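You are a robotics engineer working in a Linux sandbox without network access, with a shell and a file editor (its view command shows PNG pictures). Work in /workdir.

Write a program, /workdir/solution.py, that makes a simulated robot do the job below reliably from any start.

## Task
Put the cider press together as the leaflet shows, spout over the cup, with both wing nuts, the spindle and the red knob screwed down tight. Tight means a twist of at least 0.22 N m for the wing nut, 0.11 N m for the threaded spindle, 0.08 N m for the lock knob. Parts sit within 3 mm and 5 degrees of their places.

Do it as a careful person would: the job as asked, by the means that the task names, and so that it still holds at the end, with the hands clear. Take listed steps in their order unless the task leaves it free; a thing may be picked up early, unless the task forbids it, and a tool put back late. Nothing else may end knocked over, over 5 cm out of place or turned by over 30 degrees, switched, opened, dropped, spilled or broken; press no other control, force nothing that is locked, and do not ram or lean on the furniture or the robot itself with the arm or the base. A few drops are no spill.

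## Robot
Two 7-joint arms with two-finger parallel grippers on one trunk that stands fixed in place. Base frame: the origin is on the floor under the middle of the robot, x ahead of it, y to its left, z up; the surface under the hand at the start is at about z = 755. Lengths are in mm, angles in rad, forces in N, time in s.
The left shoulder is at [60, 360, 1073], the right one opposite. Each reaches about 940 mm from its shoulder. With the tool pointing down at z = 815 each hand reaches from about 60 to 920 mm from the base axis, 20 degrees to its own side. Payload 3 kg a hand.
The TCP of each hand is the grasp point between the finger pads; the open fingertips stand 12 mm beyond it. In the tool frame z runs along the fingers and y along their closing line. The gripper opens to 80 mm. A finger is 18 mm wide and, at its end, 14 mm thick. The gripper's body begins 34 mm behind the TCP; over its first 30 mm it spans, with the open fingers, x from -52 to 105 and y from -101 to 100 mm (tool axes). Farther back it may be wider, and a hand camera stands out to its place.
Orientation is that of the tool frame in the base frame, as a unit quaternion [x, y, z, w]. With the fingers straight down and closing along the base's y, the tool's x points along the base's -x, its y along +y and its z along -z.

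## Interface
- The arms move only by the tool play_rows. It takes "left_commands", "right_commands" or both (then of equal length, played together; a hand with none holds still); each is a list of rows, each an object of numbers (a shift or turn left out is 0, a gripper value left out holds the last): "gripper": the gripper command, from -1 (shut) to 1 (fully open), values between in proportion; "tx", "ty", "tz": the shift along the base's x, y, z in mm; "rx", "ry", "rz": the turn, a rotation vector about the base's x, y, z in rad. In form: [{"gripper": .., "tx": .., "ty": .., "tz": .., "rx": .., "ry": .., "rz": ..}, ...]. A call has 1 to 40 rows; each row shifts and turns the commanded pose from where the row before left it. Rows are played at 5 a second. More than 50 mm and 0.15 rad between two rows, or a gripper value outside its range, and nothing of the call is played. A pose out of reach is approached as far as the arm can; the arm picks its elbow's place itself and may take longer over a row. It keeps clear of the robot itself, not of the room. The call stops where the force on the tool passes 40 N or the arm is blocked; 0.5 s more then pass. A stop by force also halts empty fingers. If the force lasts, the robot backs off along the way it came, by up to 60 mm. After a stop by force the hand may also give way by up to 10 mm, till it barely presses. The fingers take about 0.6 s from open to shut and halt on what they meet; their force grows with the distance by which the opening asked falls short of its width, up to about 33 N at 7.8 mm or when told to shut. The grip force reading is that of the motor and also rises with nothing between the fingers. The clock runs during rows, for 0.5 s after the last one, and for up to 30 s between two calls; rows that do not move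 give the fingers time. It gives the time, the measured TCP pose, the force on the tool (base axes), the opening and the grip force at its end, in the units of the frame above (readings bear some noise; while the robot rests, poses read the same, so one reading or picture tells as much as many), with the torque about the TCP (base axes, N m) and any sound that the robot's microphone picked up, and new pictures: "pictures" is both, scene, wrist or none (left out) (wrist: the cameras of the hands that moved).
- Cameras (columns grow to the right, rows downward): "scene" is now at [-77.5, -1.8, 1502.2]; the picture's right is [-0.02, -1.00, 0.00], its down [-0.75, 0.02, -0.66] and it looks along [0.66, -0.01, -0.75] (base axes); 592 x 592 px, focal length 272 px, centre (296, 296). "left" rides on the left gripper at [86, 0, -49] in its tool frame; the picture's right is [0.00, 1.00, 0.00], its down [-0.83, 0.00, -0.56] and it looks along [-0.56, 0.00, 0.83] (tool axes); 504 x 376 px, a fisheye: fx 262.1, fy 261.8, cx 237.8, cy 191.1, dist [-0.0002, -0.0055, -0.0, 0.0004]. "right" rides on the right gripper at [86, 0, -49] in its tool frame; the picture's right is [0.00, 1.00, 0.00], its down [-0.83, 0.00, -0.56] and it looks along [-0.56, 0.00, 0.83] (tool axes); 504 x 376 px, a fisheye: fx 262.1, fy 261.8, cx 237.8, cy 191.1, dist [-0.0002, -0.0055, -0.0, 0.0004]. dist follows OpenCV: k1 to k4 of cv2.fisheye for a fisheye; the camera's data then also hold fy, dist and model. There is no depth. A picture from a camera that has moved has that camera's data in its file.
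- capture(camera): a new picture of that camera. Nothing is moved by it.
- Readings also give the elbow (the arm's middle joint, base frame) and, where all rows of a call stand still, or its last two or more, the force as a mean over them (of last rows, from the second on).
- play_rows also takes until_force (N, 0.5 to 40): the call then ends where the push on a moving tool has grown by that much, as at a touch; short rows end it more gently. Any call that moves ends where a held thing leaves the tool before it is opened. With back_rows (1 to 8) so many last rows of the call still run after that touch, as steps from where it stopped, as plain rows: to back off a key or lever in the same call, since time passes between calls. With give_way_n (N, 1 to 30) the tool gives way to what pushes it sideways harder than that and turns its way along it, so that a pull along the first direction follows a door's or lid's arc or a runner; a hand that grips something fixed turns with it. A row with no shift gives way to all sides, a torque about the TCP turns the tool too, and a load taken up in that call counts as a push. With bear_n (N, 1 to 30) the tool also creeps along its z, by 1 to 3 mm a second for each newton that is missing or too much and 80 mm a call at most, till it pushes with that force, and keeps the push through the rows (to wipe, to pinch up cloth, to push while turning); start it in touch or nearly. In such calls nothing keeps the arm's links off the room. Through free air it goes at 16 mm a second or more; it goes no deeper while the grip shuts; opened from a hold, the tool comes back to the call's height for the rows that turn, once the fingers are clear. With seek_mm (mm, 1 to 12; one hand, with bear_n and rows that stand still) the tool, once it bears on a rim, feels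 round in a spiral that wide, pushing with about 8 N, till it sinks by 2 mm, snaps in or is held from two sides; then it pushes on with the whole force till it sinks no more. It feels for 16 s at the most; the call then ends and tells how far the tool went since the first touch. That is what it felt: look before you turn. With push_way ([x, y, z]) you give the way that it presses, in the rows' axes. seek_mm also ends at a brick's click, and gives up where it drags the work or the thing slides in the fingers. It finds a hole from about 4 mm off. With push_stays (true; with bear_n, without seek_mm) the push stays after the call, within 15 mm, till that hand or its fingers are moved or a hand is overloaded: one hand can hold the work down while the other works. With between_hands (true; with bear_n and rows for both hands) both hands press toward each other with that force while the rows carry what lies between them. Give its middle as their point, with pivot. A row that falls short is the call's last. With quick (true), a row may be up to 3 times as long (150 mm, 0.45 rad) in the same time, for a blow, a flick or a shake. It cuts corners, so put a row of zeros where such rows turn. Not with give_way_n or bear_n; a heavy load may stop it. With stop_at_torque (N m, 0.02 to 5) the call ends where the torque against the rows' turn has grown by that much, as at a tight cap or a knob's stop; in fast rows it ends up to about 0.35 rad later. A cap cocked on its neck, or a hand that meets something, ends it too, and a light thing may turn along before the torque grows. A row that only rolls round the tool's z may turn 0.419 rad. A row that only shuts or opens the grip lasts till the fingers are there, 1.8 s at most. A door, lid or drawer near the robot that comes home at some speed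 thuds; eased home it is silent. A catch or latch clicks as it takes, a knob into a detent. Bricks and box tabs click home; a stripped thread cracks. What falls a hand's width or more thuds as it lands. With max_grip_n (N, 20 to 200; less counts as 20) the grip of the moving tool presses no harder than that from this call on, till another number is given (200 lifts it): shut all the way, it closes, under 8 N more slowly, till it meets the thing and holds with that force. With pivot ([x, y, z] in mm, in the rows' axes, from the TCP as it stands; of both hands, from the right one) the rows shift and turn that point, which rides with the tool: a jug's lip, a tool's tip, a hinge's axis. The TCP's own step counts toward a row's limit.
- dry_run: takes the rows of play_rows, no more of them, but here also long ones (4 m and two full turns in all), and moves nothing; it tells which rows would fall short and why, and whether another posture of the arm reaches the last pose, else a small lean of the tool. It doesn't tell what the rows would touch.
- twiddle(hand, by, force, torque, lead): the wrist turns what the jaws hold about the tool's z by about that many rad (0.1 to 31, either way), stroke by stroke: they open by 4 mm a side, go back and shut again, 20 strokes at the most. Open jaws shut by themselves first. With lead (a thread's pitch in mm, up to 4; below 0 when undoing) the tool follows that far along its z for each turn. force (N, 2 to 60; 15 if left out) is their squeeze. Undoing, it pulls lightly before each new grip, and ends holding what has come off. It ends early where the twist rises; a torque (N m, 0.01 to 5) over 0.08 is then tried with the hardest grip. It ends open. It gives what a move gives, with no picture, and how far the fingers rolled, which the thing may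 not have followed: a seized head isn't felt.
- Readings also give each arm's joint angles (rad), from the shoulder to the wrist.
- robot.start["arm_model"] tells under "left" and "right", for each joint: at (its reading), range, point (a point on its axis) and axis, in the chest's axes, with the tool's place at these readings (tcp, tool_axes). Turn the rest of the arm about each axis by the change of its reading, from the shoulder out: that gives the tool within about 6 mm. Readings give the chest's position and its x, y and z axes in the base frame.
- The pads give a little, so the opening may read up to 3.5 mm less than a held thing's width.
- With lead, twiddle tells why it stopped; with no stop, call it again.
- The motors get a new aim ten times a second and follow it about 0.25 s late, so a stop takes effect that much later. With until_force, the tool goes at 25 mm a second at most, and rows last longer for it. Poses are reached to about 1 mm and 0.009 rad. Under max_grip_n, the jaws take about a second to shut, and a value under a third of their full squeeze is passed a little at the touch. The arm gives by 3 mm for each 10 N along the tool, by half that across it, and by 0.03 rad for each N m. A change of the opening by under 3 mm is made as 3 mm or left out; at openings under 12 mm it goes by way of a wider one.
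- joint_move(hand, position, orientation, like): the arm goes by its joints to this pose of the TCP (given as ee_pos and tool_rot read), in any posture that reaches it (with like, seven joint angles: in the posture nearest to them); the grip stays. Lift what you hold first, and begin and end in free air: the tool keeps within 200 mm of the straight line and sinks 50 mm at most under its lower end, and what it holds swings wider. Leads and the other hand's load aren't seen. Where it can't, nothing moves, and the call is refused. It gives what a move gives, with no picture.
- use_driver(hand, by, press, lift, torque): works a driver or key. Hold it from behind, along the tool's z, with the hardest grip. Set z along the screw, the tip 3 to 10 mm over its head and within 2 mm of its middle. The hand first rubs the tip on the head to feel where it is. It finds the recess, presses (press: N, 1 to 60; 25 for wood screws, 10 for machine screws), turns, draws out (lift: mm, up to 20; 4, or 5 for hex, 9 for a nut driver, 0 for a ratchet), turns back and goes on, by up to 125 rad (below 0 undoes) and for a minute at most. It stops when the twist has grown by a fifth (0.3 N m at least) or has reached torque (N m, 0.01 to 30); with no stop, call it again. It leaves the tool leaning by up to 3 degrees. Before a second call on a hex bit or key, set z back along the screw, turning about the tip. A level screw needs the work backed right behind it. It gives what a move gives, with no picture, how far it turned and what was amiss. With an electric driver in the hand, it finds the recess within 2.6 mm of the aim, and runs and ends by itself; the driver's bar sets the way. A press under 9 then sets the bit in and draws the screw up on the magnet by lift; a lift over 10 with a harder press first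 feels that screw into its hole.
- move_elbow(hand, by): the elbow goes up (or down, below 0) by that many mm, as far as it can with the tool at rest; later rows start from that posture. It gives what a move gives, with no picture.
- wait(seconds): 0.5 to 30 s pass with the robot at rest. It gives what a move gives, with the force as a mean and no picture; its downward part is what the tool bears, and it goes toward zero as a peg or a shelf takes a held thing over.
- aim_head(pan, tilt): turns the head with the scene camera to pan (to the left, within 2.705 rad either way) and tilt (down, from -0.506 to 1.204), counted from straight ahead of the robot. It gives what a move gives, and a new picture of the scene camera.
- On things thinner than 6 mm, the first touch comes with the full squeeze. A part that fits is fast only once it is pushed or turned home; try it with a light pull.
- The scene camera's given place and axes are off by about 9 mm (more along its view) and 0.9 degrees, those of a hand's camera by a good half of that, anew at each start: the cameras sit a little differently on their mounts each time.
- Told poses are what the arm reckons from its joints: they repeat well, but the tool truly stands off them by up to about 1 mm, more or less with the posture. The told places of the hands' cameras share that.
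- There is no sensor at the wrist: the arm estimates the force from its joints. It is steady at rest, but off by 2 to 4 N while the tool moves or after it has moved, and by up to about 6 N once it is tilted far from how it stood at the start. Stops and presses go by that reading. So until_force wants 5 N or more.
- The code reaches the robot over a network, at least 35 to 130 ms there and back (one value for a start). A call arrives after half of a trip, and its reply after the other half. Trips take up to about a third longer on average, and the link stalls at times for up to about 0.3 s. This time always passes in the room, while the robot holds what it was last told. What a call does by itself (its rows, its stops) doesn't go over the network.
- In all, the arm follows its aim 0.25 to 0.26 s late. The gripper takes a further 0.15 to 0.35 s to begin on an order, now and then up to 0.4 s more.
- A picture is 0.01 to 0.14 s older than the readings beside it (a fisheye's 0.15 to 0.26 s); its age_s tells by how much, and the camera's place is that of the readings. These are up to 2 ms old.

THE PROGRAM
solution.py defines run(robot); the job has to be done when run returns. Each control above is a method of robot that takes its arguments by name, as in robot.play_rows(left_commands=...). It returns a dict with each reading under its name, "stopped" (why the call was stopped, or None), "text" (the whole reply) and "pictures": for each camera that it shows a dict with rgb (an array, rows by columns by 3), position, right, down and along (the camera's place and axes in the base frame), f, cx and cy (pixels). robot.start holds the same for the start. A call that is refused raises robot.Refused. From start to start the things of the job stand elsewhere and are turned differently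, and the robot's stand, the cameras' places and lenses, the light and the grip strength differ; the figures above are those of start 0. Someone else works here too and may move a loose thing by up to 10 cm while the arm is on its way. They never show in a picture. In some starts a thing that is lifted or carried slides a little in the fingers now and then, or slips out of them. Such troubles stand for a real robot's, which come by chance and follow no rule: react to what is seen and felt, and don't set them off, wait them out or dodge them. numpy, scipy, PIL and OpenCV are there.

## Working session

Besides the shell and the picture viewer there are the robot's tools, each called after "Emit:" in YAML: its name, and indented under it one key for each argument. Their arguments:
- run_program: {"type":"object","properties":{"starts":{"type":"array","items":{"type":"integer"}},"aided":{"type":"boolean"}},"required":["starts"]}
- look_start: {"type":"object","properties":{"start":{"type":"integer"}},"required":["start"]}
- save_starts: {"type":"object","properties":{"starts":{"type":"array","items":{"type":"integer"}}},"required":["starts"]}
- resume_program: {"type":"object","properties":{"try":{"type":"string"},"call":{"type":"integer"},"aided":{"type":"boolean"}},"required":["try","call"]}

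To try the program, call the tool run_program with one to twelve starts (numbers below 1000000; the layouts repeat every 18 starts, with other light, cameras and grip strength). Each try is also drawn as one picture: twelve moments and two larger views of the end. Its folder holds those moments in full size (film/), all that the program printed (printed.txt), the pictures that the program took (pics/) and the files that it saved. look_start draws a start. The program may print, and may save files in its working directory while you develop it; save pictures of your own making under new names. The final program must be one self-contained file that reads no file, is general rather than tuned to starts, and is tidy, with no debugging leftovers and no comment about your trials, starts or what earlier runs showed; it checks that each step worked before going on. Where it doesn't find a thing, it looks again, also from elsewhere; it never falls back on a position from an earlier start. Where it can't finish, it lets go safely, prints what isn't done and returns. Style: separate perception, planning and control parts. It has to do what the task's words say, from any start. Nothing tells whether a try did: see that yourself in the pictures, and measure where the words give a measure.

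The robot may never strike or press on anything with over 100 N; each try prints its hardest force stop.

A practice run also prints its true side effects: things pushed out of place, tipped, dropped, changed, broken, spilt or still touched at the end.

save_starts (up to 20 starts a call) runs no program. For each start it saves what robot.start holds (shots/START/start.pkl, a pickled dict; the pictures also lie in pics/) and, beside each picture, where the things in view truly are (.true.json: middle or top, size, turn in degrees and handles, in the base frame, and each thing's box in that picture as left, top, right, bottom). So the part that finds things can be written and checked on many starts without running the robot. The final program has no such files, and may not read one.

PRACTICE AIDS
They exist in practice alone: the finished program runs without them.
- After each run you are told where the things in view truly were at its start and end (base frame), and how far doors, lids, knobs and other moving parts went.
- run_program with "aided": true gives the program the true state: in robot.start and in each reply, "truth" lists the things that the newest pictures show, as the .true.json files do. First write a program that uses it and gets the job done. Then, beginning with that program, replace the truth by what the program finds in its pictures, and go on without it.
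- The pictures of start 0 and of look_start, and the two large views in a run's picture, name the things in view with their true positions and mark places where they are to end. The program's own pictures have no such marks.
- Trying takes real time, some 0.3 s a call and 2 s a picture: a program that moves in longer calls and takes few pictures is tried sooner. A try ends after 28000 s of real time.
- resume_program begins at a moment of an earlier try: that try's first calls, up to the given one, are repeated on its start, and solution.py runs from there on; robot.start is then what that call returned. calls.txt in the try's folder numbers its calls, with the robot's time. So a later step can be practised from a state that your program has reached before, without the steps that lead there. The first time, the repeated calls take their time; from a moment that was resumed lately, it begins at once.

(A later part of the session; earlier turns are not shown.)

```bash
cd /workdir && cat src/c0_colour.py src/c1_fit.py src/c2_board.py
```

```text
# ======================================================================================
# Perception: colours
# ======================================================================================

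# Tints are (log red/green, log blue/green, log brightness), less those of the board in the same camera.
# Each material is a mixture of Gaussians: (share, three means, three spreads).
TINTS = {
    "board": [(0.81, 0.00, 0.00, 0.0, 0.02, 0.02, 0.2), (0.19, 0.05, -0.04, -0.4, 0.04, 0.04, 0.3)],
    "table": [(0.36, 0.49, -0.22, -0.9, 0.04, 0.05, 0.3), (0.36, 0.56, -0.32, -0.8, 0.04, 0.05, 0.2),
              (0.20, 0.38, -0.08, -0.5, 0.05, 0.05, 0.2), (0.08, 0.23, 0.03, 0.0, 0.07, 0.04, 0.3)],
    "paint": [(0.71, 0.86, -0.03, -0.8, 0.12, 0.05, 0.3), (0.29, 0.56, 0.05, -0.3, 0.16, 0.03, 0.3)],
    "red": [(0.58, 1.16, -0.08, -0.8, 0.15, 0.04, 0.4), (0.33, 1.04, 0.01, -0.3, 0.11, 0.03, 0.2),
            (0.09, 0.68, 0.06, 0.1, 0.17, 0.03, 0.3)],
    "steel": [(0.41, 0.10, 0.06, 0.0, 0.03, 0.04, 0.5), (0.31, 0.09, 0.01, -0.6, 0.07, 0.04, 0.4),
              (0.24, 0.18, -0.04, -0.2, 0.03, 0.03, 0.3), (0.04, 0.30, -0.06, -0.8, 0.12, 0.06, 0.4)],
    "thread": [(0.52, 0.11, 0.02, -0.7, 0.06, 0.04, 0.3), (0.45, 0.09, 0.09, -0.3, 0.03, 0.03, 0.3),
               (0.03, 0.29, -0.05, -1.1, 0.11, 0.08, 0.3)],
    "nickel": [(0.54, 0.16, -0.04, -0.2, 0.06, 0.03, 0.3), (0.44, 0.11, 0.05, 0.3, 0.03, 0.03, 0.3),
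               (0.02, 0.32, -0.11, -0.8, 0.11, 0.06, 0.3)],
    "enamel": [(0.85, 0.12, -0.02, -0.3, 0.03, 0.04, 0.4), (0.15, 0.05, 0.18, -0.2, 0.05, 0.11, 0.4)],
    "iron": [(0.43, 0.11, 0.09, -0.6, 0.03, 0.03, 0.3), (0.41, 0.11, 0.00, -1.0, 0.08, 0.05, 0.4),
             (0.16, 0.31, -0.19, -1.3, 0.09, 0.08, 0.4)],
    "oak": [(0.60, 0.48, -0.49, -0.9, 0.04, 0.07, 0.4), (0.40, 0.39, -0.32, -0.7, 0.05, 0.07, 0.4)],
    "beech": [(0.41, 0.32, -0.24, -0.2, 0.04, 0.04, 0.3), (0.33, 0.39, -0.33, -0.3, 0.03, 0.04, 0.3),
              (0.26, 0.24, -0.16, 0.2, 0.03, 0.04, 0.2)],
    "brass": [(0.56, 0.35, -0.60, -0.5, 0.03, 0.08, 0.3), (0.33, 0.28, -0.45, -0.2, 0.05, 0.08, 0.4),
              (0.11, 0.44, -0.68, -1.2, 0.10, 0.17, 0.4)],
}
TINT_AXES = (np.arange(-0.4, 1.7, 0.015), np.arange(-1.2, 0.6, 0.015), np.arange(-2.4, 1.3, 0.15))


def tint_table(mixture):
    table = 0
    for share, *numbers in mixture:
        red, blue, light = (np.exp(-0.5 * ((axis - mean) / spread) ** 2) / (2.5 * spread)
                            for axis, mean, spread in zip(TINT_AXES, numbers[:3], numbers[3:]))
        table = table + share * red[:, None, None] * blue[:, None] * light
    return table.astype(np.float32).ravel()


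LIKELIHOODS = {material: tint_table(mixture) for material, mixture in TINTS.items()}
LIKELIHOODS["backdrop"] = 0.3 * (LIKELIHOODS["board"] + LIKELIHOODS["table"]) + 0.02 * sum(LIKELIHOODS.values()) + 0.03


def tint_cells(tints):
    """Where each tint is found in the tables of likelihoods."""
    index = [np.rint((tints[..., k] - axis[0]) / (axis[1] - axis[0])).astype(int) for k, axis in enumerate(TINT_AXES)]
    return np.ravel_multi_index(index, [len(axis) for axis in TINT_AXES], mode="clip")


def backdrop_likelihood(cells, beyond):
    """How likely each pixel's tint is for board or table, or, `beyond` the work, for whatever is seen there."""
    counts = np.bincount(cells[beyond], minlength=len(LIKELIHOODS["backdrop"])).astype(np.float32)
    counts = cv2.GaussianBlur(counts.reshape([len(axis) for axis in TINT_AXES]), (0, 0), 1.0).ravel()
    cell_size = np.prod([axis[1] - axis[0] for axis in TINT_AXES])
    return LIKELIHOODS["backdrop"][cells] + beyond * counts[cells] * np.float32(0.5 / cell_size / (beyond.sum() + 1))


# ======================================================================================
# Perception: pictures, and fitting a model's edges to them
# ======================================================================================

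class Mount:
    """How a camera truly sits relative to its told place, and the tints in which it shows the board."""

    SPREAD = (3.5, 3.5, 5.5, 0.006, 0.006, 0.006)

    def __init__(self):
        self.error = np.eye(4)
        self.white = np.zeros(3, np.float32)


class Picture:
    """A camera picture with its geometry; for a hand's camera, `opening` is that of the fingers in it."""

    def __init__(self, data, mount, opening=None):
        self.rgb = np.ascontiguousarray(data["rgb"])
        self.smooth = cv2.GaussianBlur(self.rgb.astype(np.float32), (0, 0), 0.6)
        red, green, blue = np.log(self.smooth + 8).transpose(2, 0, 1)
        self.tints = np.dstack([red - green, blue - green, (red + green + blue) / 3])
        axes = Rotation.from_matrix(np.c_[data["right"], data["down"], data["along"]]).as_matrix()
        self.told = pose_of(axes, data["position"])
        self.mount, self.opening = mount, opening
        self.tool = self.told @ inverse(CAMERA_ON_TOOL)
        self.blockers = [] if opening is None else [(hand_shape(opening), self.tool)]
        self.focal = np.array([data["f"], data.get("fy", data["f"])], float)
        self.centre = np.array([data["cx"], data["cy"]], float) - 0.5
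        self.bend = np.asarray(data["dist"], float) if data.get("model") == "fisheye" else None
        self.size = np.array(self.rgb.shape[1::-1])

    @property
    def pose(self):
        return self.told @ self.mount.error

    @property
    def eye(self):
        return self.pose[:3, 3]

    def image_of(self, local):
        """Pixels of points that are given in the camera's own frame."""
        if self.bend is None:
            return self.centre + self.focal * local[..., :2] / np.maximum(local[..., 2:], 1.0)
        off_axis = np.maximum(norm(local[..., :2]), 1e-9)
        a = np.arctan2(off_axis, local[..., 2])
        k, s = self.bend, np.minimum(a * a, 2.0)
        a = a * (1 + s * (k[0] + s * (k[1] + s * (k[2] + s * k[3]))))
        return self.centre + self.focal * local[..., :2] * (a / off_axis)[..., None]

    def project(self, points):
        return self.image_of(carry(inverse(self.pose), points))

    def inside(self, pixels, margin=4):
        within = ((pixels > margin) & (pixels < self.size - 1 - margin)).all(-1)
        if self.bend is not None:
            within &= norm(pixels - self.centre) < self.focal[0] - margin
        return within

    def sample(self, pixels, image=None):
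        """Values of the picture, or of an image derived from it, at an (n, m, 2) array of pixels."""
        return cv2.remap(self.smooth if image is None else image, np.ascontiguousarray(pixels, np.float32), None,
                         cv2.INTER_LINEAR, borderMode=cv2.BORDER_REPLICATE)


def hidden(points, eye, bodies, slack=0.8):
    """Which points cannot be seen from the eye because one of the (shape, pose) bodies is in the way."""
    result = np.zeros(len(points), bool)
    rays = points - eye
    lengths = norm(rays)
    rays = rays / lengths[:, None]
    for shape, pose in bodies:
        to_middle = carry(pose, shape.middle) - eye
        near = np.flatnonzero(~result & (norm(np.cross(rays, to_middle)) < shape.radius))
        if not len(near):
            continue
        corners = shape.corners - carry(inverse(pose), eye)
        height = (shape.normals * corners[:, 0]).sum(1)
        corners, normals, height = corners[height < 0], shape.normals[height < 0], height[height < 0]
        local = (rays[near] @ pose[:3, :3]).astype(np.float32)
        hit = np.ones((len(near), len(corners)), bool)
        for k in range(3):
            hit &= local @ np.cross(corners[:, k], corners[:, k - 1]).T.astype(np.float32) >= 0
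        i, j = np.nonzero(hit)
        depth = height[j] / np.minimum((local[i] * normals[j]).sum(1), -1e-9)
        result[near[i[depth < lengths[near[i]] - slack]]] = True
    return result


@dataclass
class Edges:
    """Points on a shape's visible edges, in its own frame; `rim` marks those that border on the background."""
    points: np.ndarray
    directions: np.ndarray
    outward: np.ndarray
    rim: np.ndarray


def visible_edges(shape, pose, picture, others=(), spacing=2.5, most=400):
    eye = carry(inverse(pose), picture.eye)
    facing = ((eye - shape.corners[:, 0]) * shape.normals).sum(1)[shape.edge_faces] > 0
    outline = facing[:, 0] != facing[:, 1]
    chosen = np.flatnonzero(outline | (shape.creases & facing[:, 0]))
    edges = shape.edges[chosen]
    spans = edges[:, 1] - edges[:, 0]
    sight = edges.mean(1) - eye
    lengths = norm(np.cross(spans, unit(sight))) / norm(sight) * picture.focal[0]
    ends = np.cumsum(lengths)
    marks = np.arange(0.5, ends[-1] - 0.01, max(spacing, ends[-1] / (2 * most)))
    k = np.searchsorted(ends, marks)
    points = edges[k, 1] - spans[k] * ((ends[k] - marks) / lengths[k])[:, None]
    out = unit(shape.normals[shape.edge_faces[chosen[k]]].sum(1))
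    keep = np.flatnonzero(picture.inside(picture.project(carry(pose, points))))
    bodies = [(shape, pose), *others]
    keep = keep[~hidden(carry(pose, points[keep] + 0.15 * out[keep]), picture.eye, bodies)]
    points, directions, rim = points[keep], unit(spans[k[keep]]), outline[chosen[k[keep]]]
    outward = unit(np.cross(directions, points - eye))
    outward *= np.sign((outward * out[keep]).sum(1, keepdims=True) + 1e-9)
    rim[rim] = ~hidden(carry(pose, eye + 9 * (points[rim] + 2.5 * outward[rim] - eye)), picture.eye, bodies[:1])
    return Edges(points, directions, outward, rim)


def edge_normals(picture, pose, edges):
    """The edge points' pixels and the outward normals there."""
    pixels, ahead, aside = (picture.project(carry(pose, edges.points + 0.2 * way))
                            for way in (0, edges.directions, edges.outward))
    normals = unit(ahead - pixels)[:, ::-1] * (1, -1)
    return pixels, normals * np.sign((normals * (aside - pixels)).sum(1, keepdims=True) + 1e-9)


def nearest_edges(picture, pixels, normals, reach, odds=None, rim=None):
    """Offset along each normal to the picture's most likely edge there, and how clear it is (0 to 1).

    With a map of the odds for the shape's colours, rim points prefer edges at which those colours end.
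    """
    offsets = np.arange(-np.ceil(reach) - 1, np.ceil(reach) + 1.01, 0.5)
    line = pixels[:, None] + offsets[:, None] * normals[:, None]
    aside = 1.2 * normals[:, None, ::-1] * (1, -1)
    left, middle, right = (picture.sample(line + k * aside) for k in (-1, 0, 1))
    level = (left + middle + right) / 3
    slope = norm(level[:, 2:] - level[:, :-2])
    drift = norm(right - left)[:, 1:-1] / 2.4
    contrast = np.maximum(slope - drift, 0) / (3.0 + 0.04 * level[:, 1:-1].mean(-1))
    before, peak, after = slope[:, :-2], slope[:, 1:-1], slope[:, 2:]
    place = offsets[2:-2] + 0.25 * (before - after) / np.minimum(before - 2 * peak + after, -1e-6)
    contrast = contrast[:, 1:-1] * ((peak >= before) & (peak > after))
    fitting = np.ones_like(contrast)
    if odds is not None:
        within = np.cumsum(picture.sample(line, odds), axis=1)[:, 2:-2] / 2
        lack = np.maximum(within.max(1, keepdims=True) - within - 1.5, 0)
        fitting[rim] = 0.1 + 0.9 * np.exp(-0.6 * lack[rim])
    near = np.exp(-0.5 * np.minimum(place / (0.6 * reach), 9) ** 2)
    best = np.argmax(np.sqrt(np.minimum(contrast, 4)) * fitting * near, axis=1)
    rows = np.arange(len(pixels))
    contrast = contrast[rows, best]
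    return np.clip(place[rows, best], -reach, reach), contrast ** 2 / (1 + contrast ** 2) * fitting[rows, best]


def twist(step):
    return pose_of(cv2.Rodrigues(np.asarray(step[3:], float))[0], step[:3])


def untwist(pose):
    return np.r_[pose[:3, 3], Rotation.from_matrix(pose[:3, :3]).as_rotvec()]


@dataclass
class Guess:
    """A shape's pose, and how far it may be off: along and about the axes of `basis`."""
    shape: Shape
    pose: np.ndarray
    spread: tuple
    basis: np.ndarray = None
    only_in: Picture = None
    odds: dict = field(default_factory=dict)

    def __post_init__(self):
        if self.basis is None:
            self.basis = shift(*carry(self.pose, self.shape.middle))
        self.first = self.pose


def edge_equations(guess, picture, edges, reach):
    """Residuals of the edge points, their weights, and their slopes by the guess's and the camera's twist."""
    pixels, normals = edge_normals(picture, guess.pose, edges)
    offset, clear = nearest_edges(picture, pixels, normals, reach, guess.odds.get(picture), edges.rim)
    placed = carry(guess.pose, edges.points)
    local = carry(inverse(picture.pose), placed)
    slope = np.stack([((picture.image_of(local + 0.01 * e) - pixels) * normals).sum(1) for e in np.eye(3)], 1) * 100
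    in_basis = slope @ picture.pose[:3, :3].T @ guess.basis[:3, :3]
    by_guess = np.c_[in_basis, np.cross(carry(inverse(guess.basis), placed), in_basis)]
    by_camera = -np.c_[slope, np.cross(local, slope)]
    weight = clear / (1 + (offset / (0.3 + 0.25 * reach)) ** 2) / (0.5 + 0.25 * reach) ** 2
    return offset, weight, by_guess, by_camera


def fit(guesses, pictures, reaches=(6, 4, 2.5, 1.5), others=(), mount=None, most=400):
    """Moves the guesses, and the camera's mount if one is given, till their edges lie on the pictures'."""
    count = 6 * (len(guesses) + 1)
    spread = np.concatenate([g.spread for g in guesses] + [Mount.SPREAD])
    firmness = 1 / np.maximum(spread, 1e-5) ** 2
    for reach in reaches:
        sights = []
        for picture in pictures:
            present = [g for g in guesses if g.only_in in (None, picture)]
            for i, guess in enumerate(guesses):
                if any(guess is g for g in present):
                    rest = [(g.shape, g.pose) for g in present if g is not guess] + list(others)
                    rest += [] if guess.only_in else picture.blockers
                    edges = visible_edges(guess.shape, guess.pose, picture, rest, most=most)
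                    if len(edges.points) > 3:
                        sights.append((i, picture, edges))
        for _ in range(4):
            drift = [untwist(inverse(g.basis) @ g.pose @ inverse(g.first) @ g.basis) for g in guesses]
            drift = np.concatenate(drift + [untwist(mount.error) if mount else np.zeros(6)])
            matrix, side = np.diag(firmness), -firmness * drift
            for i, picture, edges in sights:
                offset, weight, by_guess, by_camera = edge_equations(guesses[i], picture, edges, reach)
                slopes = np.c_[by_guess, by_camera * (picture.mount is mount)]
                index = np.r_[6 * i:6 * i + 6, count - 6:count]
                matrix[np.ix_(index, index)] += slopes.T @ (slopes * weight[:, None])
                side[index] += slopes.T @ (weight * offset)
            steps = np.linalg.solve(matrix, side).reshape(-1, 6) * 1.3
            for guess, step in zip(guesses, steps):
                guess.pose = guess.basis @ twist(step) @ inverse(guess.basis) @ guess.pose
            if mount:
                mount.error = mount.error @ twist(steps[-1])
    return guesses


# ======================================================================================
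# Perception: finding the board
# ======================================================================================

def board_contrast(pictures, middle, span, step, yaws):
    """The board's pose near `middle` at which it looks greenest against the table and the frame on it."""
    x, y = BOARD_HALF
    rim = np.array([(u * x, v * y) for u in np.linspace(-1, 1, 5) for v in np.linspace(-1, 1, 13)
                    if 1 in (abs(u), abs(v))])
    outward = np.sign(rim) * (abs(rim) == BOARD_HALF)
    frame = SHAPES["frame"]
    paint = frame.points[(frame.materials[frame.point_faces] == "paint") & (frame.normals[frame.point_faces, 2] > 0.9)]
    groups = [(np.c_[rim - 1.2 * step * outward, np.zeros(len(rim))], 1.0),
              (np.c_[rim + 1.2 * step * outward, np.full(len(rim), -BOARD_THICK)], -0.6),
              (paint[::len(paint) // 40] + FRAME_ON_BOARD, -0.4)]
    offsets = np.arange(-span, span + 1, step)
    places = np.array([(u, v, 0) for u in offsets for v in offsets]) + middle
    scores = np.zeros((len(yaws), len(places)))
    for picture in pictures:
        green = cv2.GaussianBlur(np.clip(-picture.tints[..., 0], -0.6, 0.4), (0, 0), 1.0)
        for k, yaw in enumerate(yaws):
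            for points, weight in groups:
                pixels = picture.project(places[:, None] + carry(turn(Z, yaw), points))
                values = np.where(picture.inside(pixels), picture.sample(pixels, green), np.median(green))
                scores[k] += weight * values.mean(1) / len(pictures)
    k, best = np.unravel_index(scores.argmax(), scores.shape)
    return shift(*places[best]) @ turn(Z, yaws[k]), scores.max()


def board_tints(pictures, board):
    """The tints of the board's top in these pictures."""
    x, y = BOARD_HALF - 15
    points = carry(board, [(u, v, 0) for u in np.linspace(-x, x, 12) for v in np.linspace(-y, y, 36)])
    samples = []
    for picture in pictures:
        pixels = picture.project(points)
        samples.append(picture.sample(pixels[None], picture.tints)[0][picture.inside(pixels)])
    samples = np.concatenate(samples)
    greenest = samples[samples[:, 0] < np.percentile(samples[:, 0], 20) + 0.04]
    return np.median(greenest, axis=0)
```

```bash
cd /workdir && cat src/c3_search.py
```

```text
# ======================================================================================
# Perception: searching for a part by its colours and its outline
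# ======================================================================================

WORK_AREA = np.array([(x, y, -BOARD_THICK) for x in np.linspace(-190, 230, 9) for y in np.linspace(-520, 520, 21)])


def bodies_of(things, without=()):
    return [(shape_of(name), pose) for name, pose in things.items() if name not in ("board", *without)]


class View:
    """A picture as evidence for one shape, given the other things that are known."""

    def __init__(self, picture, shape, things, without):
        self.picture, self.shape, self.others = picture, shape, bodies_of(things, without)
        cells = tint_cells(picture.tints - picture.mount.white)
        rivals = backdrop_likelihood(cells, ~self._mask([(things["board"], WORK_AREA)]))
        floor = np.full(cells.shape, -1.6)
        for material in TINTS:
            mask = self._mask([(pose, points) for shape, pose in self.others
                               for made_of, points in shape.pieces if made_of == material])
            rivals[mask] += LIKELIHOODS[material][cells[mask]]
            floor[mask] = -0.4
        free = picture.inside(np.indices(cells.shape)[::-1].transpose(1, 2, 0), 1)
        free &= ~self._mask([(pose, points) for shape, pose in picture.blockers for _, points in shape.pieces])
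        self.odds = [(np.clip(np.log(LIKELIHOODS[material][cells] / rivals + 1e-3), floor, 2.0) * free)
                     .astype(np.float32) for material in self.shape.palette]
        self.any_odds = np.max(self.odds, axis=0)

    def _mask(self, pieces):
        """The pixels within the hull of any of the (pose, points) pieces."""
        mask = np.zeros(self.picture.size[::-1], np.uint8)
        for pose, points in pieces:
            local = carry(inverse(self.picture.pose) @ pose, points)
            local = local[local[:, 2] > 0]
            if len(local) > 2:
                cv2.fillConvexPoly(mask, cv2.convexHull(np.rint(self.picture.image_of(local)).astype(np.int32)), 1)
        return mask > 0

    def colour_scores(self, rotations, middles, cell):
        """Log odds, in mm^2 of silhouette, for the shape's middle at each place (rows) in each attitude (columns)."""
        shape, picture = self.shape, self.picture
        anchor = middles.mean(0)
        chosen = np.random.default_rng(0).permutation(len(shape.points))[:int(3 * shape.area / cell ** 2)]
        points = (shape.points[chosen] - shape.middle) @ rotations.transpose(0, 2, 1) + anchor
        local = carry(inverse(picture.pose), points)
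        pitch = cell * picture.focal[0] / norm(anchor - picture.eye)
        spots = np.rint((picture.image_of(local) - picture.project(anchor)) / pitch).astype(int)
        half = min(abs(spots).max(), 30)
        spots = np.clip(spots, -half, half) + half
        far_first = np.argsort(-norm(local), axis=1)
        spots = np.take_along_axis(spots[..., 1] * (2 * half + 1) + spots[..., 0], far_first, 1)
        templates = np.full((len(rotations), (2 * half + 1) ** 2), -1)
        np.put_along_axis(templates, spots, shape.point_colours[chosen][far_first], 1)
        grid = (np.indices((2 * half + 1,) * 2)[::-1].reshape(2, -1).T - half) * pitch
        pixels = picture.project(middles)[:, None] + grid
        scores = 0
        for k, odds in enumerate(self.odds):
            patches = picture.sample(pixels, cv2.GaussianBlur(odds, (0, 0), 0.35 * pitch))
            scores = scores + patches @ (templates == k).T.astype(np.float32)
        return scores * cell ** 2

    def agreement(self, pose):
        """Mean colour odds of the visible surface, mean match of the visible edges, and the two amounts seen."""
        shape, picture = self.shape, self.picture
        chosen = np.random.default_rng(0).permutation(len(shape.points))[:900]
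        points = carry(pose, shape.points[chosen])
        normals = shape.normals[shape.point_faces[chosen]] @ pose[:3, :3].T
        facing = (normals * unit(picture.eye - points)).sum(1)
        keep = np.flatnonzero((facing > 0) & picture.inside(picture.project(points)))
        bodies = [(shape, pose), *picture.blockers, *self.others]
        keep = keep[~hidden(points[keep] + 0.15 * normals[keep], picture.eye, bodies)]
        edges = visible_edges(shape, pose, picture, bodies[1:])
        if len(keep) < 5 or len(edges.points) < 5:
            return np.zeros(4)
        odds = picture.sample(picture.project(points[keep])[None], np.dstack(self.odds)).reshape(len(keep), -1)
        colour = np.average(odds[np.arange(len(keep)), shape.point_colours[chosen[keep]]], weights=facing[keep])
        offset, clear = nearest_edges(picture, *edge_normals(picture, pose, edges), 3.0, self.any_odds, edges.rim)
        weights = np.where(edges.rim, 1.0, 0.6)
        met = np.average(clear * np.exp(-0.5 * (offset / 1.1) ** 2), weights=weights)
        spacing = 2.5 * norm(carry(pose, shape.middle) - picture.eye) / picture.focal[0]
        return np.array([colour, met, facing[keep].sum() / len(chosen) * 4, weights.sum() * spacing / shape.radius / 9])


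def views_of(name, pictures, things):
    return [View(picture, shape_of(name), things, [name]) for picture in pictures]


@dataclass
class Match:
    """A fitted pose with the evidence for it."""
    pose: np.ndarray
    colour: float
    edges: float
    seen: float
    score: float

    @property
    def sound(self):
        return self.seen > 0.25 and self.edges > (0.23 if self.colour > 1.2 else 0.3) and self.colour > 0.2


def match_of(views, pose):
    colour, edges, area, length = np.array([view.agreement(pose) for view in views]).T
    return Match(pose, colour @ area / max(area.sum(), 1e-6), edges @ length / max(length.sum(), 1e-6), area.max(),
                 (colour @ area + 3 * (edges - 0.25) @ length) / len(views))


def attitudes(kind, most_tilt):
    """Rotations that cover the attitudes of a part up to a tilt, leaving out those that look the same."""
    step = np.clip(9 / SHAPES[kind].radius, 0.1 if most_tilt < 1 else 0.2, 0.36)
    period = PERIODS.get(kind, 0)
    spins = np.linspace(0, period, int(period / step) + 1, endpoint=False)
    angles = [(azimuth, tilt, spin - azimuth) for tilt in np.linspace(0, most_tilt, round(most_tilt / step) + 1)
              for azimuth in np.linspace(0, 2 * np.pi, int(2 * np.pi * np.sin(tilt) / step) + 1, endpoint=False)
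              for spin in spins]
    return Rotation.from_euler("ZYZ", angles).as_matrix()


def difference(kind, a, b):
    """How far apart two poses of a part are: the middles in mm, and the attitudes in rad."""
    middle = SHAPES[kind].middle
    angle = angle_between(a[:3, 2], b[:3, 2])
    if kind in PERIODS:
        angle = max(angle, abs(wrapped(yaw_of(inverse(a) @ aligning(b[:3, 2], a[:3, 2]) @ b), PERIODS[kind])))
    return norm(carry(a, middle) - carry(b, middle)), angle


def best_poses(kind, scores, rotations, middles, count):
    """The best few poses of a table of scores that differ in attitude."""
    rows, poses = scores.argmax(0), []
    tops = scores.max(0)
    for k in np.argsort(-tops)[:200]:
        pose = pose_of(rotations[k], middles[rows[k]]) @ shift(*-SHAPES[kind].middle)
        if len(poses) == count or (poses and tops[k] < 0.6 * tops.max()):
            break
        if all(difference(kind, pose, other)[1] > 0.55 for other in poses):
            poses.append(pose)
    return poses


def cell_of(shape):
    return float(np.clip(shape.radius / 11, 2.5, 9))


def likely_places(views, board, near, span, count):
    """Places where the views agree on a patch of the shape's colours, best first."""
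    shape = views[0].shape
    size = np.sqrt(shape.area) / 4
    shares = np.bincount(shape.point_colours) / len(shape.points)
    offsets = np.arange(-span[0], span[0] + 1, 6), np.arange(-span[1], span[1] + 1, 6)
    heights = np.r_[0:60:12, 60:160:25] - 4.0
    grid = np.stack(np.meshgrid(heights, *offsets, indexing="ij")[::-1], -1)[..., [1, 0, 2]]
    grid = carry(board, grid + carry(inverse(board), near) * (1, 1, 0))
    volume = 0
    for view in views:
        pixels = view.picture.project(grid).reshape(-1, grid.shape[2], 2)
        odds = np.log(np.tensordot(np.sqrt(shares), np.exp(view.odds), 1) / np.sqrt(shares).sum())
        volume = volume + view.picture.sample(pixels, odds).reshape(grid.shape[:3]) / len(views)
    volume = np.array([cv2.GaussianBlur(level, (0, 0), size / 10) - 0.6 * cv2.GaussianBlur(level, (0, 0), size / 3)
                       for level in volume])
    volume -= 0.004 * heights[:, None, None]
    places = []
    for _ in range(count):
        best = np.unravel_index(volume.argmax(), volume.shape)
        if volume[best] > 0:
            places.append(grid[best])
            volume[:, norm((grid[0] - grid[best])[..., :2]) < max(shape.radius, 30)] = -np.inf
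    return places


def search_at(kind, views, place, table, most_tilt):
    """Rough poses of a part whose middle is near a place, and the best one's colour score."""
    shape = SHAPES[kind]
    cell = cell_of(shape)
    rotations = attitudes(kind, most_tilt)
    across = np.arange(-6, 7) * cell
    heights = np.unique(np.maximum(place[2] + np.arange(-3, 5) * 1.5 * cell, table + 4))
    middles = np.array([(place[0] + x, place[1] + y, z) for x in across for y in across for z in heights])
    scores = sum(view.colour_scores(rotations, middles, cell) for view in views) / len(views) / (shape.area / 4)
    lowest = middles[:, 2:] + (rotations[:, 2] @ (shape.hull - shape.middle).T).min(1) - table
    scores -= 0.05 * np.maximum(-lowest - cell, 0) + 0.003 * np.maximum(lowest - 25, 0)
    return best_poses(kind, scores, rotations, middles, 5), scores.max()


def refine(views, poses, spread, basis=None):
    """The best match that a fit from one of the rough poses gives."""
    shape, pictures, others = views[0].shape, [view.picture for view in views], views[0].others
    wide = cell_of(shape) * 1.6 * max(p.focal[0] / norm(p.eye - carry(poses[0], shape.middle)) for p in pictures)
    matches = []
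    for pose in poses:
        guess = Guess(shape, pose, spread, basis, odds={view.picture: view.any_odds for view in views})
        fit([guess], pictures, np.geomspace(np.clip(wide, 4, 12), 2, 4), others, most=120)
        matches.append(match_of(views, guess.pose))
    return max(matches, key=lambda match: match.score)


def grounded(shape, pose, board):
    """The pose moved onto the table or the board, if it lies about on one of them."""
    hull = carry(inverse(board) @ pose, shape.hull)
    over_board = (abs(hull[:, :2]) < BOARD_HALF - 2).all(1)
    gap = (hull[:, 2] + BOARD_THICK * ~over_board).min()
    return moved(pose, -gap * Z) if -5 < gap < 1.2 else pose


def resting_tilt(shape, pose):
    """The tilt at which a part that is let go in this pose comes to rest on level ground."""
    hull = (shape.hull - shape.points.mean(0)) @ pose[:3, :3].T
    outward = unit(pose[:3, 2] * (1, 1, 0) + 1e-6 * X)
    changes = np.arange(-tilt_of(pose), np.pi - tilt_of(pose), 1 * DEG)
    heights = (np.outer(np.sin(changes), hull @ outward) - np.outer(np.cos(changes), hull[:, 2])).max(1)
    k = abs(changes).argmin()
    while heights[max(k - 1, 0):k + 2].min() < heights[k]:
        k = max(k - 1, 0) + heights[max(k - 1, 0):k + 2].argmin()
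    return tilt_of(pose) + changes[k]


def settle(views, match):
    """The match, or one with the tilt at which the part would rest, if that is about as good."""
    shape, pose = views[0].shape, match.pose
    outward, tilt = unit(pose[:3, 2] * (1, 1, 0) + 1e-6 * X), resting_tilt(shape, pose)
    basis = tool_pose(carry(pose, shape.middle), Z, np.cross(Z, outward))
    rested = basis @ turn(Y, tilt - tilt_of(pose)) @ inverse(basis) @ pose
    rival = refine(views, [rested], (4, 4, 4, 0.2 if np.sin(tilt) > 0.1 else 0.001, 0.001, 0.2), basis)
    return rival if rival.sound and rival.score > 0.94 * match.score else match


def find_part(name, pictures, things, near, span):
    """The best match for a part within (x, y) spans of a place, or None."""
    kind, shape, board = kind_of(name), shape_of(name), things["board"]
    views = views_of(name, pictures, things)
    places = []
    for place in likely_places(views, board, near, span, 5):
        seeing = [view for view in views if view.picture.inside(view.picture.project(place), 15)]
        places += [(place, sorted(seeing, key=lambda view: norm(view.picture.eye - place))[:4])] if seeing else []
    best = None
    for most_tilt, spread in ((0, 0.001), (np.pi, 0.3)):
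        found = [(*search_at(kind, seeing, place, board[2, 3] - BOARD_THICK, most_tilt), seeing)
                 for place, seeing in places]
        for poses, score, seeing in found:
            if score > max(0.6 * max(score for _, score, _ in found), 0):
                match = refine(seeing, poses, (6, 6, 6, spread, spread, 0.3))
                match = settle(seeing, match) if most_tilt and match.sound else match
                if match.sound and (best is None or match.score > best.score + 0.03 * most_tilt):
                    best = match
        if best and best.edges > 0.45 and shape.radius > 45 and kind != "spindle":
            break
    return best and replace(best, pose=grounded(shape, best.pose, board))


def track(name, pictures, things, spread, turns=(0,)):
    """The best match that fits from a thing's known pose give, with that turned about its axis by each of `turns`."""
    return refine(views_of(name, pictures, things), [things[name] @ turn(Z, angle) for angle in turns], spread)


def track_press(pictures, things, members, at):
    """The match for the frame with the parts that are on it, as one body; `at` is the place that matters most."""
    frame = things["frame"]
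    meshes = [mesh.at(inverse(frame) @ things[name]) for name in members for mesh in shape_of(name).meshes]
    views = [View(picture, Shape(*meshes, spacing=7), things, members) for picture in pictures]
    level = righted(frame, carry(inverse(frame), at))
    level[2, 3] = things["board"][2, 3]
    guess = Guess(views[0].shape, level, (3, 3, 1, 0.004, 0.004, 0.02), shift(*at),
                  odds={view.picture: view.any_odds for view in views})
    fit([guess], pictures, (8, 5, 3, 2, 1.5), views[0].others, most=700)
    return match_of(views, guess.pose)


def find_held(name, picture, things, expected):
    """The match for a part between the fingers, which may have slid or swung from its expected place in the tool."""
    kind, tool = kind_of(name), picture.tool
    (view,), shape = views_of(name, [picture], things), shape_of(name)
    pads = tool @ shift(0, 0, 3)
    spread = (2, 0.5, 2, 0.15 if kind == "nut" else 0.02, 0.1, 0.03)
    match = refine([view], [tool @ expected], spread, pads)
    angles = np.arange(-12, 13) * 7.5 * DEG
    swung = np.array([pads @ turn(Y, angle) @ shift(0, 0, -3) @ expected for angle in angles])
    centres = swung[:, :3, :3] @ shape.middle + swung[:, :3, 3]
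    cell = cell_of(shape)
    steps = np.arange(-1, 1.01, 0.1) * (14 + norm(centres[12] - pads[:3, 3]))
    middles = centres[12] + np.array([(x, 0, z) for x in steps for z in steps]) @ tool[:3, :3].T
    scores = view.colour_scores(swung[:, :3, :3], middles, cell) / (shape.area / 4)
    scores -= 0.002 * norm(middles[:, None] - centres) ** 2 + 0.1 * abs(angles)
    rival = refine([view], best_poses(kind, scores, swung[:, :3, :3], middles, 3), (4, 0.5, 4, *spread[3:]), pads)
    return rival if rival.score > match.score + 0.25 else match


def calibrate(pictures, board):
    """Sets a hand camera's mount by its pictures of board, frame and fingers; gives the poses of the two."""
    mount = pictures[0].mount
    board = board_contrast(pictures, board[:3, 3], 60, 6, yaw_of(board) + np.arange(-4, 5) * DEG)[0]
    mount.white = board_tints(pictures, board)
    views = views_of("frame", pictures, {"board": board})
    place = carry(board, FRAME_ON_BOARD + SHAPES["frame"].middle)
    frame = search_at("frame", views, place, board[2, 3] - BOARD_THICK, 0)[0][0]
    frame[2, 3] = board[2, 3]
    level = (10, 10, 1, 0.001, 0.001, 0.1)
    guesses = [Guess(SHAPES["board"], board, level),
               Guess(SHAPES["frame"], frame, level, odds={view.picture: view.any_odds for view in views})]
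    fit(guesses, pictures, (12, 9, 6, 4, 3, 2), mount=mount)
    fingers = [Guess(finger_shape(p.opening), p.tool, (0.3, 0.3, 0.3, 0.001, 0.001, 0.001), p.tool, p) for p in pictures]
    fit(guesses + fingers, pictures, (4, 3, 2, 1.5), mount=mount)
    return guesses[0].pose, match_of(views, guesses[1].pose)
```

```bash
cd /workdir && cat src/d1_arm.py
```

```text
# ======================================================================================
# Planning: the arms' kinematics, room to move, and paths
# ======================================================================================

class Arm:
    """Kinematics of one arm. All methods take any number of postures at once."""

    EASY = np.array([0.1, 0.0, 0.0, 1.9, 0.0, 1.3, -0.8])
    PULL = np.array([0.10, 0.05, 0.25, 0.0, 0.15, 0.03, 0.03])
    BALL_RADII = np.array([75, 70, 70, 72, 72, 70, 68, 68, 68, 58, 58, 55, 52], float)

    def __init__(self, start, side):
        model = start["arm_model"][side]
        chest = pose_of(Rotation.from_matrix(np.array(start["chest axes"]).T).as_matrix(), start["chest position"])
        self.at = np.array(model["at"])
        self.points = carry(chest, model["point"])
        self.axes = unit(np.array(model["axis"]) @ chest[:3, :3].T)
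        self.tool_at = chest @ pose_of(Rotation.from_matrix(np.array(model["tool_axes"]).T).as_matrix(), model["tcp"])
        self.low, self.high = np.array(model["range"]).T + [[0.08], [-0.08]]
        self.low[3], self.low[5] = 0.68, -0.25  # short of a straight elbow and of a folded wrist
        self.skews = np.array([np.cross(np.eye(3), a) for a in self.axes])
        self.shoulder = self.points[0]

    def links(self, q):
        """How each link has moved from where the model gives it."""
        change = (np.asarray(q) - self.at)[..., None, None]
        steps = np.zeros(change.shape[:-2] + (4, 4))
        steps[..., :3, :3] = np.eye(3) + np.sin(change) * self.skews + (1 - np.cos(change)) * (self.skews @ self.skews)
        steps[..., :3, 3] = self.points - np.einsum("...ij,...j->...i", steps[..., :3, :3], self.points)
        steps[..., 3, 3] = 1
        for k in range(1, 7):
            steps[..., k, :, :] = steps[..., k - 1, :, :] @ steps[..., k, :, :]
        return steps

    def joints(self, q):
        """A point on each joint's axis, the axes, and the tool's pose."""
        links = self.links(q)
        turned = links[..., :3, :3]
        return (np.einsum("...ij,...j->...i", turned, self.points) + links[..., :3, 3],
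                np.einsum("...ij,...j->...i", turned, self.axes), links[..., 6, :, :] @ self.tool_at)

    def tool(self, q):
        return self.joints(q)[2]

    def balls(self, q):
        """Middles of the balls that cover the arm from the shoulder to the wrist."""
        points, axes, tool = self.joints(q)
        shoulder, upper, elbow, wrist, last = (points[..., k, :] for k in (1, 2, 3, 5, 6))
        pin = axes[..., 5, :]
        along = unit(wrist - elbow)
        forearm = axes[..., 4, :] * np.sign((axes[..., 4, :] * along).sum(-1, keepdims=True))
        return np.stack([shoulder, (2 * shoulder + upper) / 3, (shoulder + 2 * upper) / 3, upper, elbow,
                         wrist - 330 * forearm, wrist - 230 * forearm, wrist - 115 * forearm, wrist,
                         wrist + 65 * pin, wrist - 65 * pin, last, last - 40 * tool[..., :3, 2]], -2)

    def strain(self, q):
        """How awkward a posture is: near a joint's limit or far from the easy one."""
        limits = np.exp((self.low - q) / 0.2) + np.exp((q - self.high) / 0.2)
        return (self.PULL * (q - self.EASY) ** 2 + limits).sum(-1)

    def solve(self, goals, seeds, ease=1.0, rounds=45):
        """Postures that reach the tool poses, from these seeds, and whether each does."""
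        q = np.array(seeds, float)
        for k in range(rounds):
            points, axes, tool = self.joints(q)
            miss = np.c_[(goals[:, :3, 3] - tool[:, :3, 3]) / 300,
                         Rotation.from_matrix(goals[:, :3, :3] @ tool[:, :3, :3].transpose(0, 2, 1)).as_rotvec()]
            slopes = np.concatenate([np.cross(axes, tool[:, None, :3, 3] - points) / 300, axes], -1)
            low, high = np.exp((self.low - q) / 0.2), np.exp((q - self.high) / 0.2)
            relax = -ease * (k < rounds - 6) * (2 * self.PULL * (q - self.EASY) + (high - low) / 0.2)
            give = 1 / (1 + 12 * (low + high))
            relax *= 0.6 * give
            weighed = slopes * give[..., None]
            lack = miss - np.einsum("nj,njk->nk", relax, slopes)
            pull = np.linalg.solve(slopes.transpose(0, 2, 1) @ weighed + 2e-4 * np.eye(6), lack[..., None])
            step = relax + (weighed @ pull)[..., 0]
            q = np.clip(q + step / np.maximum(1, abs(step).max(1, keepdims=True) / 0.4), self.low, self.high)
        return q, norm(miss) < 0.003

    def effort(self, first, last):
        """About how many seconds a move between postures takes."""
        way = norm(self.tool(first)[..., :3, 3] - self.tool(last)[..., :3, 3])
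        return way / 200 + norm((last - first) * (1, 1, 1, 1, 1, 1, 0.6))

    def postures(self, goals, now=None):
        """The easiest posture for each tool pose and its cost, which is infinite where it is out of reach."""
        goals = np.asarray(goals).reshape(-1, 4, 4)
        best, strains = np.tile(self.EASY, (len(goals), 1)), np.full(len(goals), np.inf)
        near = np.flatnonzero(norm(goals[:, :3, 3] - 207 * goals[:, :3, 2] - self.shoulder) < 805)
        if len(near):
            seeds = self.EASY + [(0, 0, 0, 0, bend, 0, roll) for bend, roll in
                                 ((0, -1.6), (0, 1.6), (1.3, -1.4), (1.3, 1.4), (-1.3, -1.4), (-1.3, 1.4))]
            q, reached = self.solve(np.repeat(goals[near], len(seeds), 0), np.tile(seeds, (len(near), 1)))
            strain = self.strain(q) + (0 if now is None else 0.4 * self.effort(now, q))
            strain = np.where(reached, strain, np.inf).reshape(len(near), -1)
            pick = strain.argmin(1)
            best[near], strains[near] = q.reshape(len(near), -1, 7)[np.arange(len(near)), pick], strain.min(1)
        return best, strains

    def follow(self, q, goal):
        """The posture that a straight move from q to the tool pose ends in, or None."""
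        found, reached = self.solve(goal[None], [q], ease=0, rounds=15)
        return found[0] if reached[0] and abs(found[0] - q).max() < 1.3 else None


def box_distances(points, boxes):
    """Distance of each box (rows) from each point (columns); negative inside."""
    low, high = boxes.astype(np.float32).transpose(1, 2, 0)[..., None]
    points = np.ascontiguousarray(points.T, np.float32)[:, None]
    beyond = np.maximum(low - points, points - high)
    return np.sqrt((np.maximum(beyond, 0) ** 2).sum(0)) + np.minimum(beyond.max(0), 0)


UNIT_OUTLINE = np.array([p for p in itertools.product(np.linspace(0, 1, 4), repeat=3)
                         if sum(v in (0, 1) for v in p) >= 2])


def box_outlines(boxes):
    """Points along the edges of each box."""
    return (boxes[:, None, 0] + UNIT_OUTLINE * (boxes[:, 1] - boxes[:, 0])[:, None]).reshape(-1, 3)


class Room:
    """What an arm has to keep clear of: table, board, the things on them, the leaflet and the robot itself."""

    FAR = 60.0
    LEAFLET = np.array([[(255, -20, -50), (600, 470, 90)], [(280, -20, -50), (600, 470, 180)],
                        [(305, -20, -50), (600, 470, 265)]], float)

    def __init__(self, arm, things, other_balls, unseen=0.0):
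        """`unseen` is the height over the table up to which there may be things that are not listed."""
        self.arm, self.other_balls = arm, other_balls
        self.floor = things["board"][2, 3] - BOARD_THICK + unseen
        self.from_board = inverse(things["board"])
        self.blocks = np.r_[[[(*-BOARD_HALF, -50), (*BOARD_HALF, 0)]], self.LEAFLET]
        clouds = [carry(pose, shape_of(name).cloud) for name, pose in things.items() if name != "board"]
        self.cloud = np.concatenate(clouds + [[(0, 0, 0)]])
        self.tree, self.squares = cKDTree(self.cloud), (self.cloud ** 2).sum(1)
        self.own_balls = np.array([[*(arm.shoulder - drop * Z), 95] for drop in (0, 100, 200, 290)])

    def floor_gap(self, points):
        """Distance of each point from the table, the board, and the space behind it where the leaflet stands."""
        return np.minimum(points[:, 2] - self.floor, box_distances(carry(self.from_board, points), self.blocks).min(0))

    def tip_gap(self, tool, opening):
        """Distance of the fingertips from the table and the board."""
        return self.floor_gap(carry(tool, box_outlines(hand_boxes(opening)[:2]))).min()

    def hand_gaps(self, tool, opening):
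        """Room round the fingers and round the rest of the hand, leaving aside the floor under the fingertips."""
        boxes = hand_boxes(opening)
        gaps = np.minimum(self.floor_gap(carry(tool, box_outlines(boxes))).reshape(len(boxes), -1).min(1), self.FAR)
        gaps[:2] = self.FAR
        middle = carry(tool, (0, 0, -60))
        local = carry(inverse(tool), self.cloud[self.squares - 2 * self.cloud @ middle < 165 ** 2 - middle @ middle])
        local = local[local[:, 2] < 35]
        if len(local):
            gaps = np.minimum(gaps, box_distances(local, boxes).min(1))
        balls = np.r_[self.other_balls, self.own_balls]
        others = box_distances(carry(inverse(tool), balls[:, :3]), boxes).min(0) - balls[:, 3]
        return gaps[:4].min(), min(gaps[4:].min(), others.min())

    def arm_gap(self, q):
        balls, radii = self.arm.balls(q)[3:], self.arm.BALL_RADII[3:]
        gaps = np.minimum(self.floor_gap(balls), self.tree.query(balls, distance_upper_bound=150)[0])
        others = (norm(balls[:, None] - self.other_balls[:, :3]) - self.other_balls[:, 3]).min(1)
        return (np.minimum(gaps, others) - radii).min()

    def load_gap(self, shape, pose):
        points = carry(pose, shape.cloud[::3])
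        return min(self.floor_gap(points).min(), self.tree.query(points, distance_upper_bound=40)[0].min())

    def gap(self, q, opening, load=None):
        """The least room round the arm, its hand and the (shape, pose in the hand) that it carries."""
        tool = self.arm.tool(q)
        gap = min(*self.hand_gaps(tool, opening), self.tip_gap(tool, opening), self.arm_gap(q))
        return min(gap, self.load_gap(load[0], tool @ load[1])) if load else gap


def plan_path(room, first, last, opening, load=None, clearance=22.0):
    """Postures to pass on the way from one to another, with straight joint moves between them; or None."""
    arm = room.arm
    ends = np.array([first, last])
    end_tools, end_gaps = arm.tool(ends), np.array([room.gap(q, opening, load) for q in ends])

    def clear(a, b):
        count = int(abs(b - a).max() / 0.04 + norm(arm.tool(a)[:3, 3] - arm.tool(b)[:3, 3]) / 25) + 2
        steps = a + np.random.default_rng(0).permutation(np.linspace(0, 1, count + 1))[:, None] * (b - a)
        places = arm.tool(steps)[:, :3, 3]
        if places[:, 2].min() < arm.tool(np.array([a, b]))[:, 2, 3].min() - 40:
            return False
        away = norm(places[:, None] - end_tools[:, :3, 3])
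        needed = np.minimum((end_gaps - 1.5 + 0.12 * away).min(1), clearance)
        return all(room.gap(q, opening, load) >= need for q, need in zip(steps, needed))

    if clear(first, last):
        return [last]
    nodes = np.r_[ends, detours(room, ends)]
    costs = arm.effort(nodes[:, None], nodes) + 1.0
    costs[0, 1] = np.inf
    checked = set()
    for _ in range(120):
        before = dijkstra(costs, indices=0, return_predecessors=True)[1]
        if before[1] < 0:
            return None
        chain = [1]
        while chain[0]:
            chain.insert(0, before[chain[0]])
        for a, b in zip(chain, chain[1:]):
            if (a, b) not in checked and not clear(nodes[a], nodes[b]):
                costs[a, b] = np.inf
                if b > 1 and room.gap(nodes[b], opening, load) < end_gaps.min():
                    costs[:, b] = np.inf
                break
            checked.add((a, b))
        else:
            return list(nodes[chain[1:]])
    return None


def detours(room, ends):
    """Postures above and behind the two ends of a path and its middle."""
    arm = room.arm
    seeds, goals = [], []
    for q in (*ends, ends.mean(0)):
        tool = arm.tool(q)
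        inward = unit((arm.shoulder - tool[:3, 3]) * (1, 1, 0))
        heights = room.floor + np.array([110, 200, 290, 360, 440])
        for rise in heights[heights > tool[2, 3] + 25][:4] - tool[2, 3]:
            goals += [moved(tool, rise * Z + back * inward) for back in (0, 90)]
        goals.append(moved(tool, -100 * tool[:3, 2]))
        seeds += [q] * (len(goals) - len(seeds))
    found, reached = arm.solve(np.array(goals), seeds, ease=0, rounds=15)
    upright = [np.r_[q[0], -0.3, 0, 1.9, 0, 1.6, q[6]] for q in ends]
    return np.r_[found[reached], upright]


DOWN = pose_of(np.diag([-1.0, 1.0, -1.0]))


def plan_view(room, posture, target, distance, opening, earlier=(), bodies=(), load=None):
    """A posture whose camera looks at the target points from another side than the earlier eyes did; or None."""
    middle = target.mean(0)
    tools = []
    for azimuth, lean, stretch in itertools.product(np.arange(12) * 30 * DEG, (-22 * DEG, 0), (1, 1.3)):
        tool = turn(Z, azimuth) @ turn(Y, -lean) @ DOWN
        camera = tool @ CAMERA_ON_TOOL
        tools.append((moved(tool, middle - stretch * distance * camera[:3, 2] - camera[:3, 3]), stretch))
    tools, stretches = map(np.array, zip(*tools))
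    postures, strains = room.arm.postures(tools, posture)
    eyes = (tools @ CAMERA_ON_TOOL)[:, :3, 3]
    costs = strains + 5 * (stretches - 1)
    for eye in earlier:
        apart = np.arccos(np.clip(unit(eyes - middle) @ unit(eye - middle), -1, 1))
        costs += 12 * np.maximum(1 - apart / (38 * DEG), 0)
    options = [k for k in np.argsort(costs) if np.isfinite(costs[k])]
    options = list(itertools.islice((k for k in options if room.gap(postures[k], opening, load) > 20), 10))
    options.sort(key=lambda k: costs[k] + 15 * hidden(target, eyes[k], bodies).mean())
    return postures[options[0]] if options else None
```

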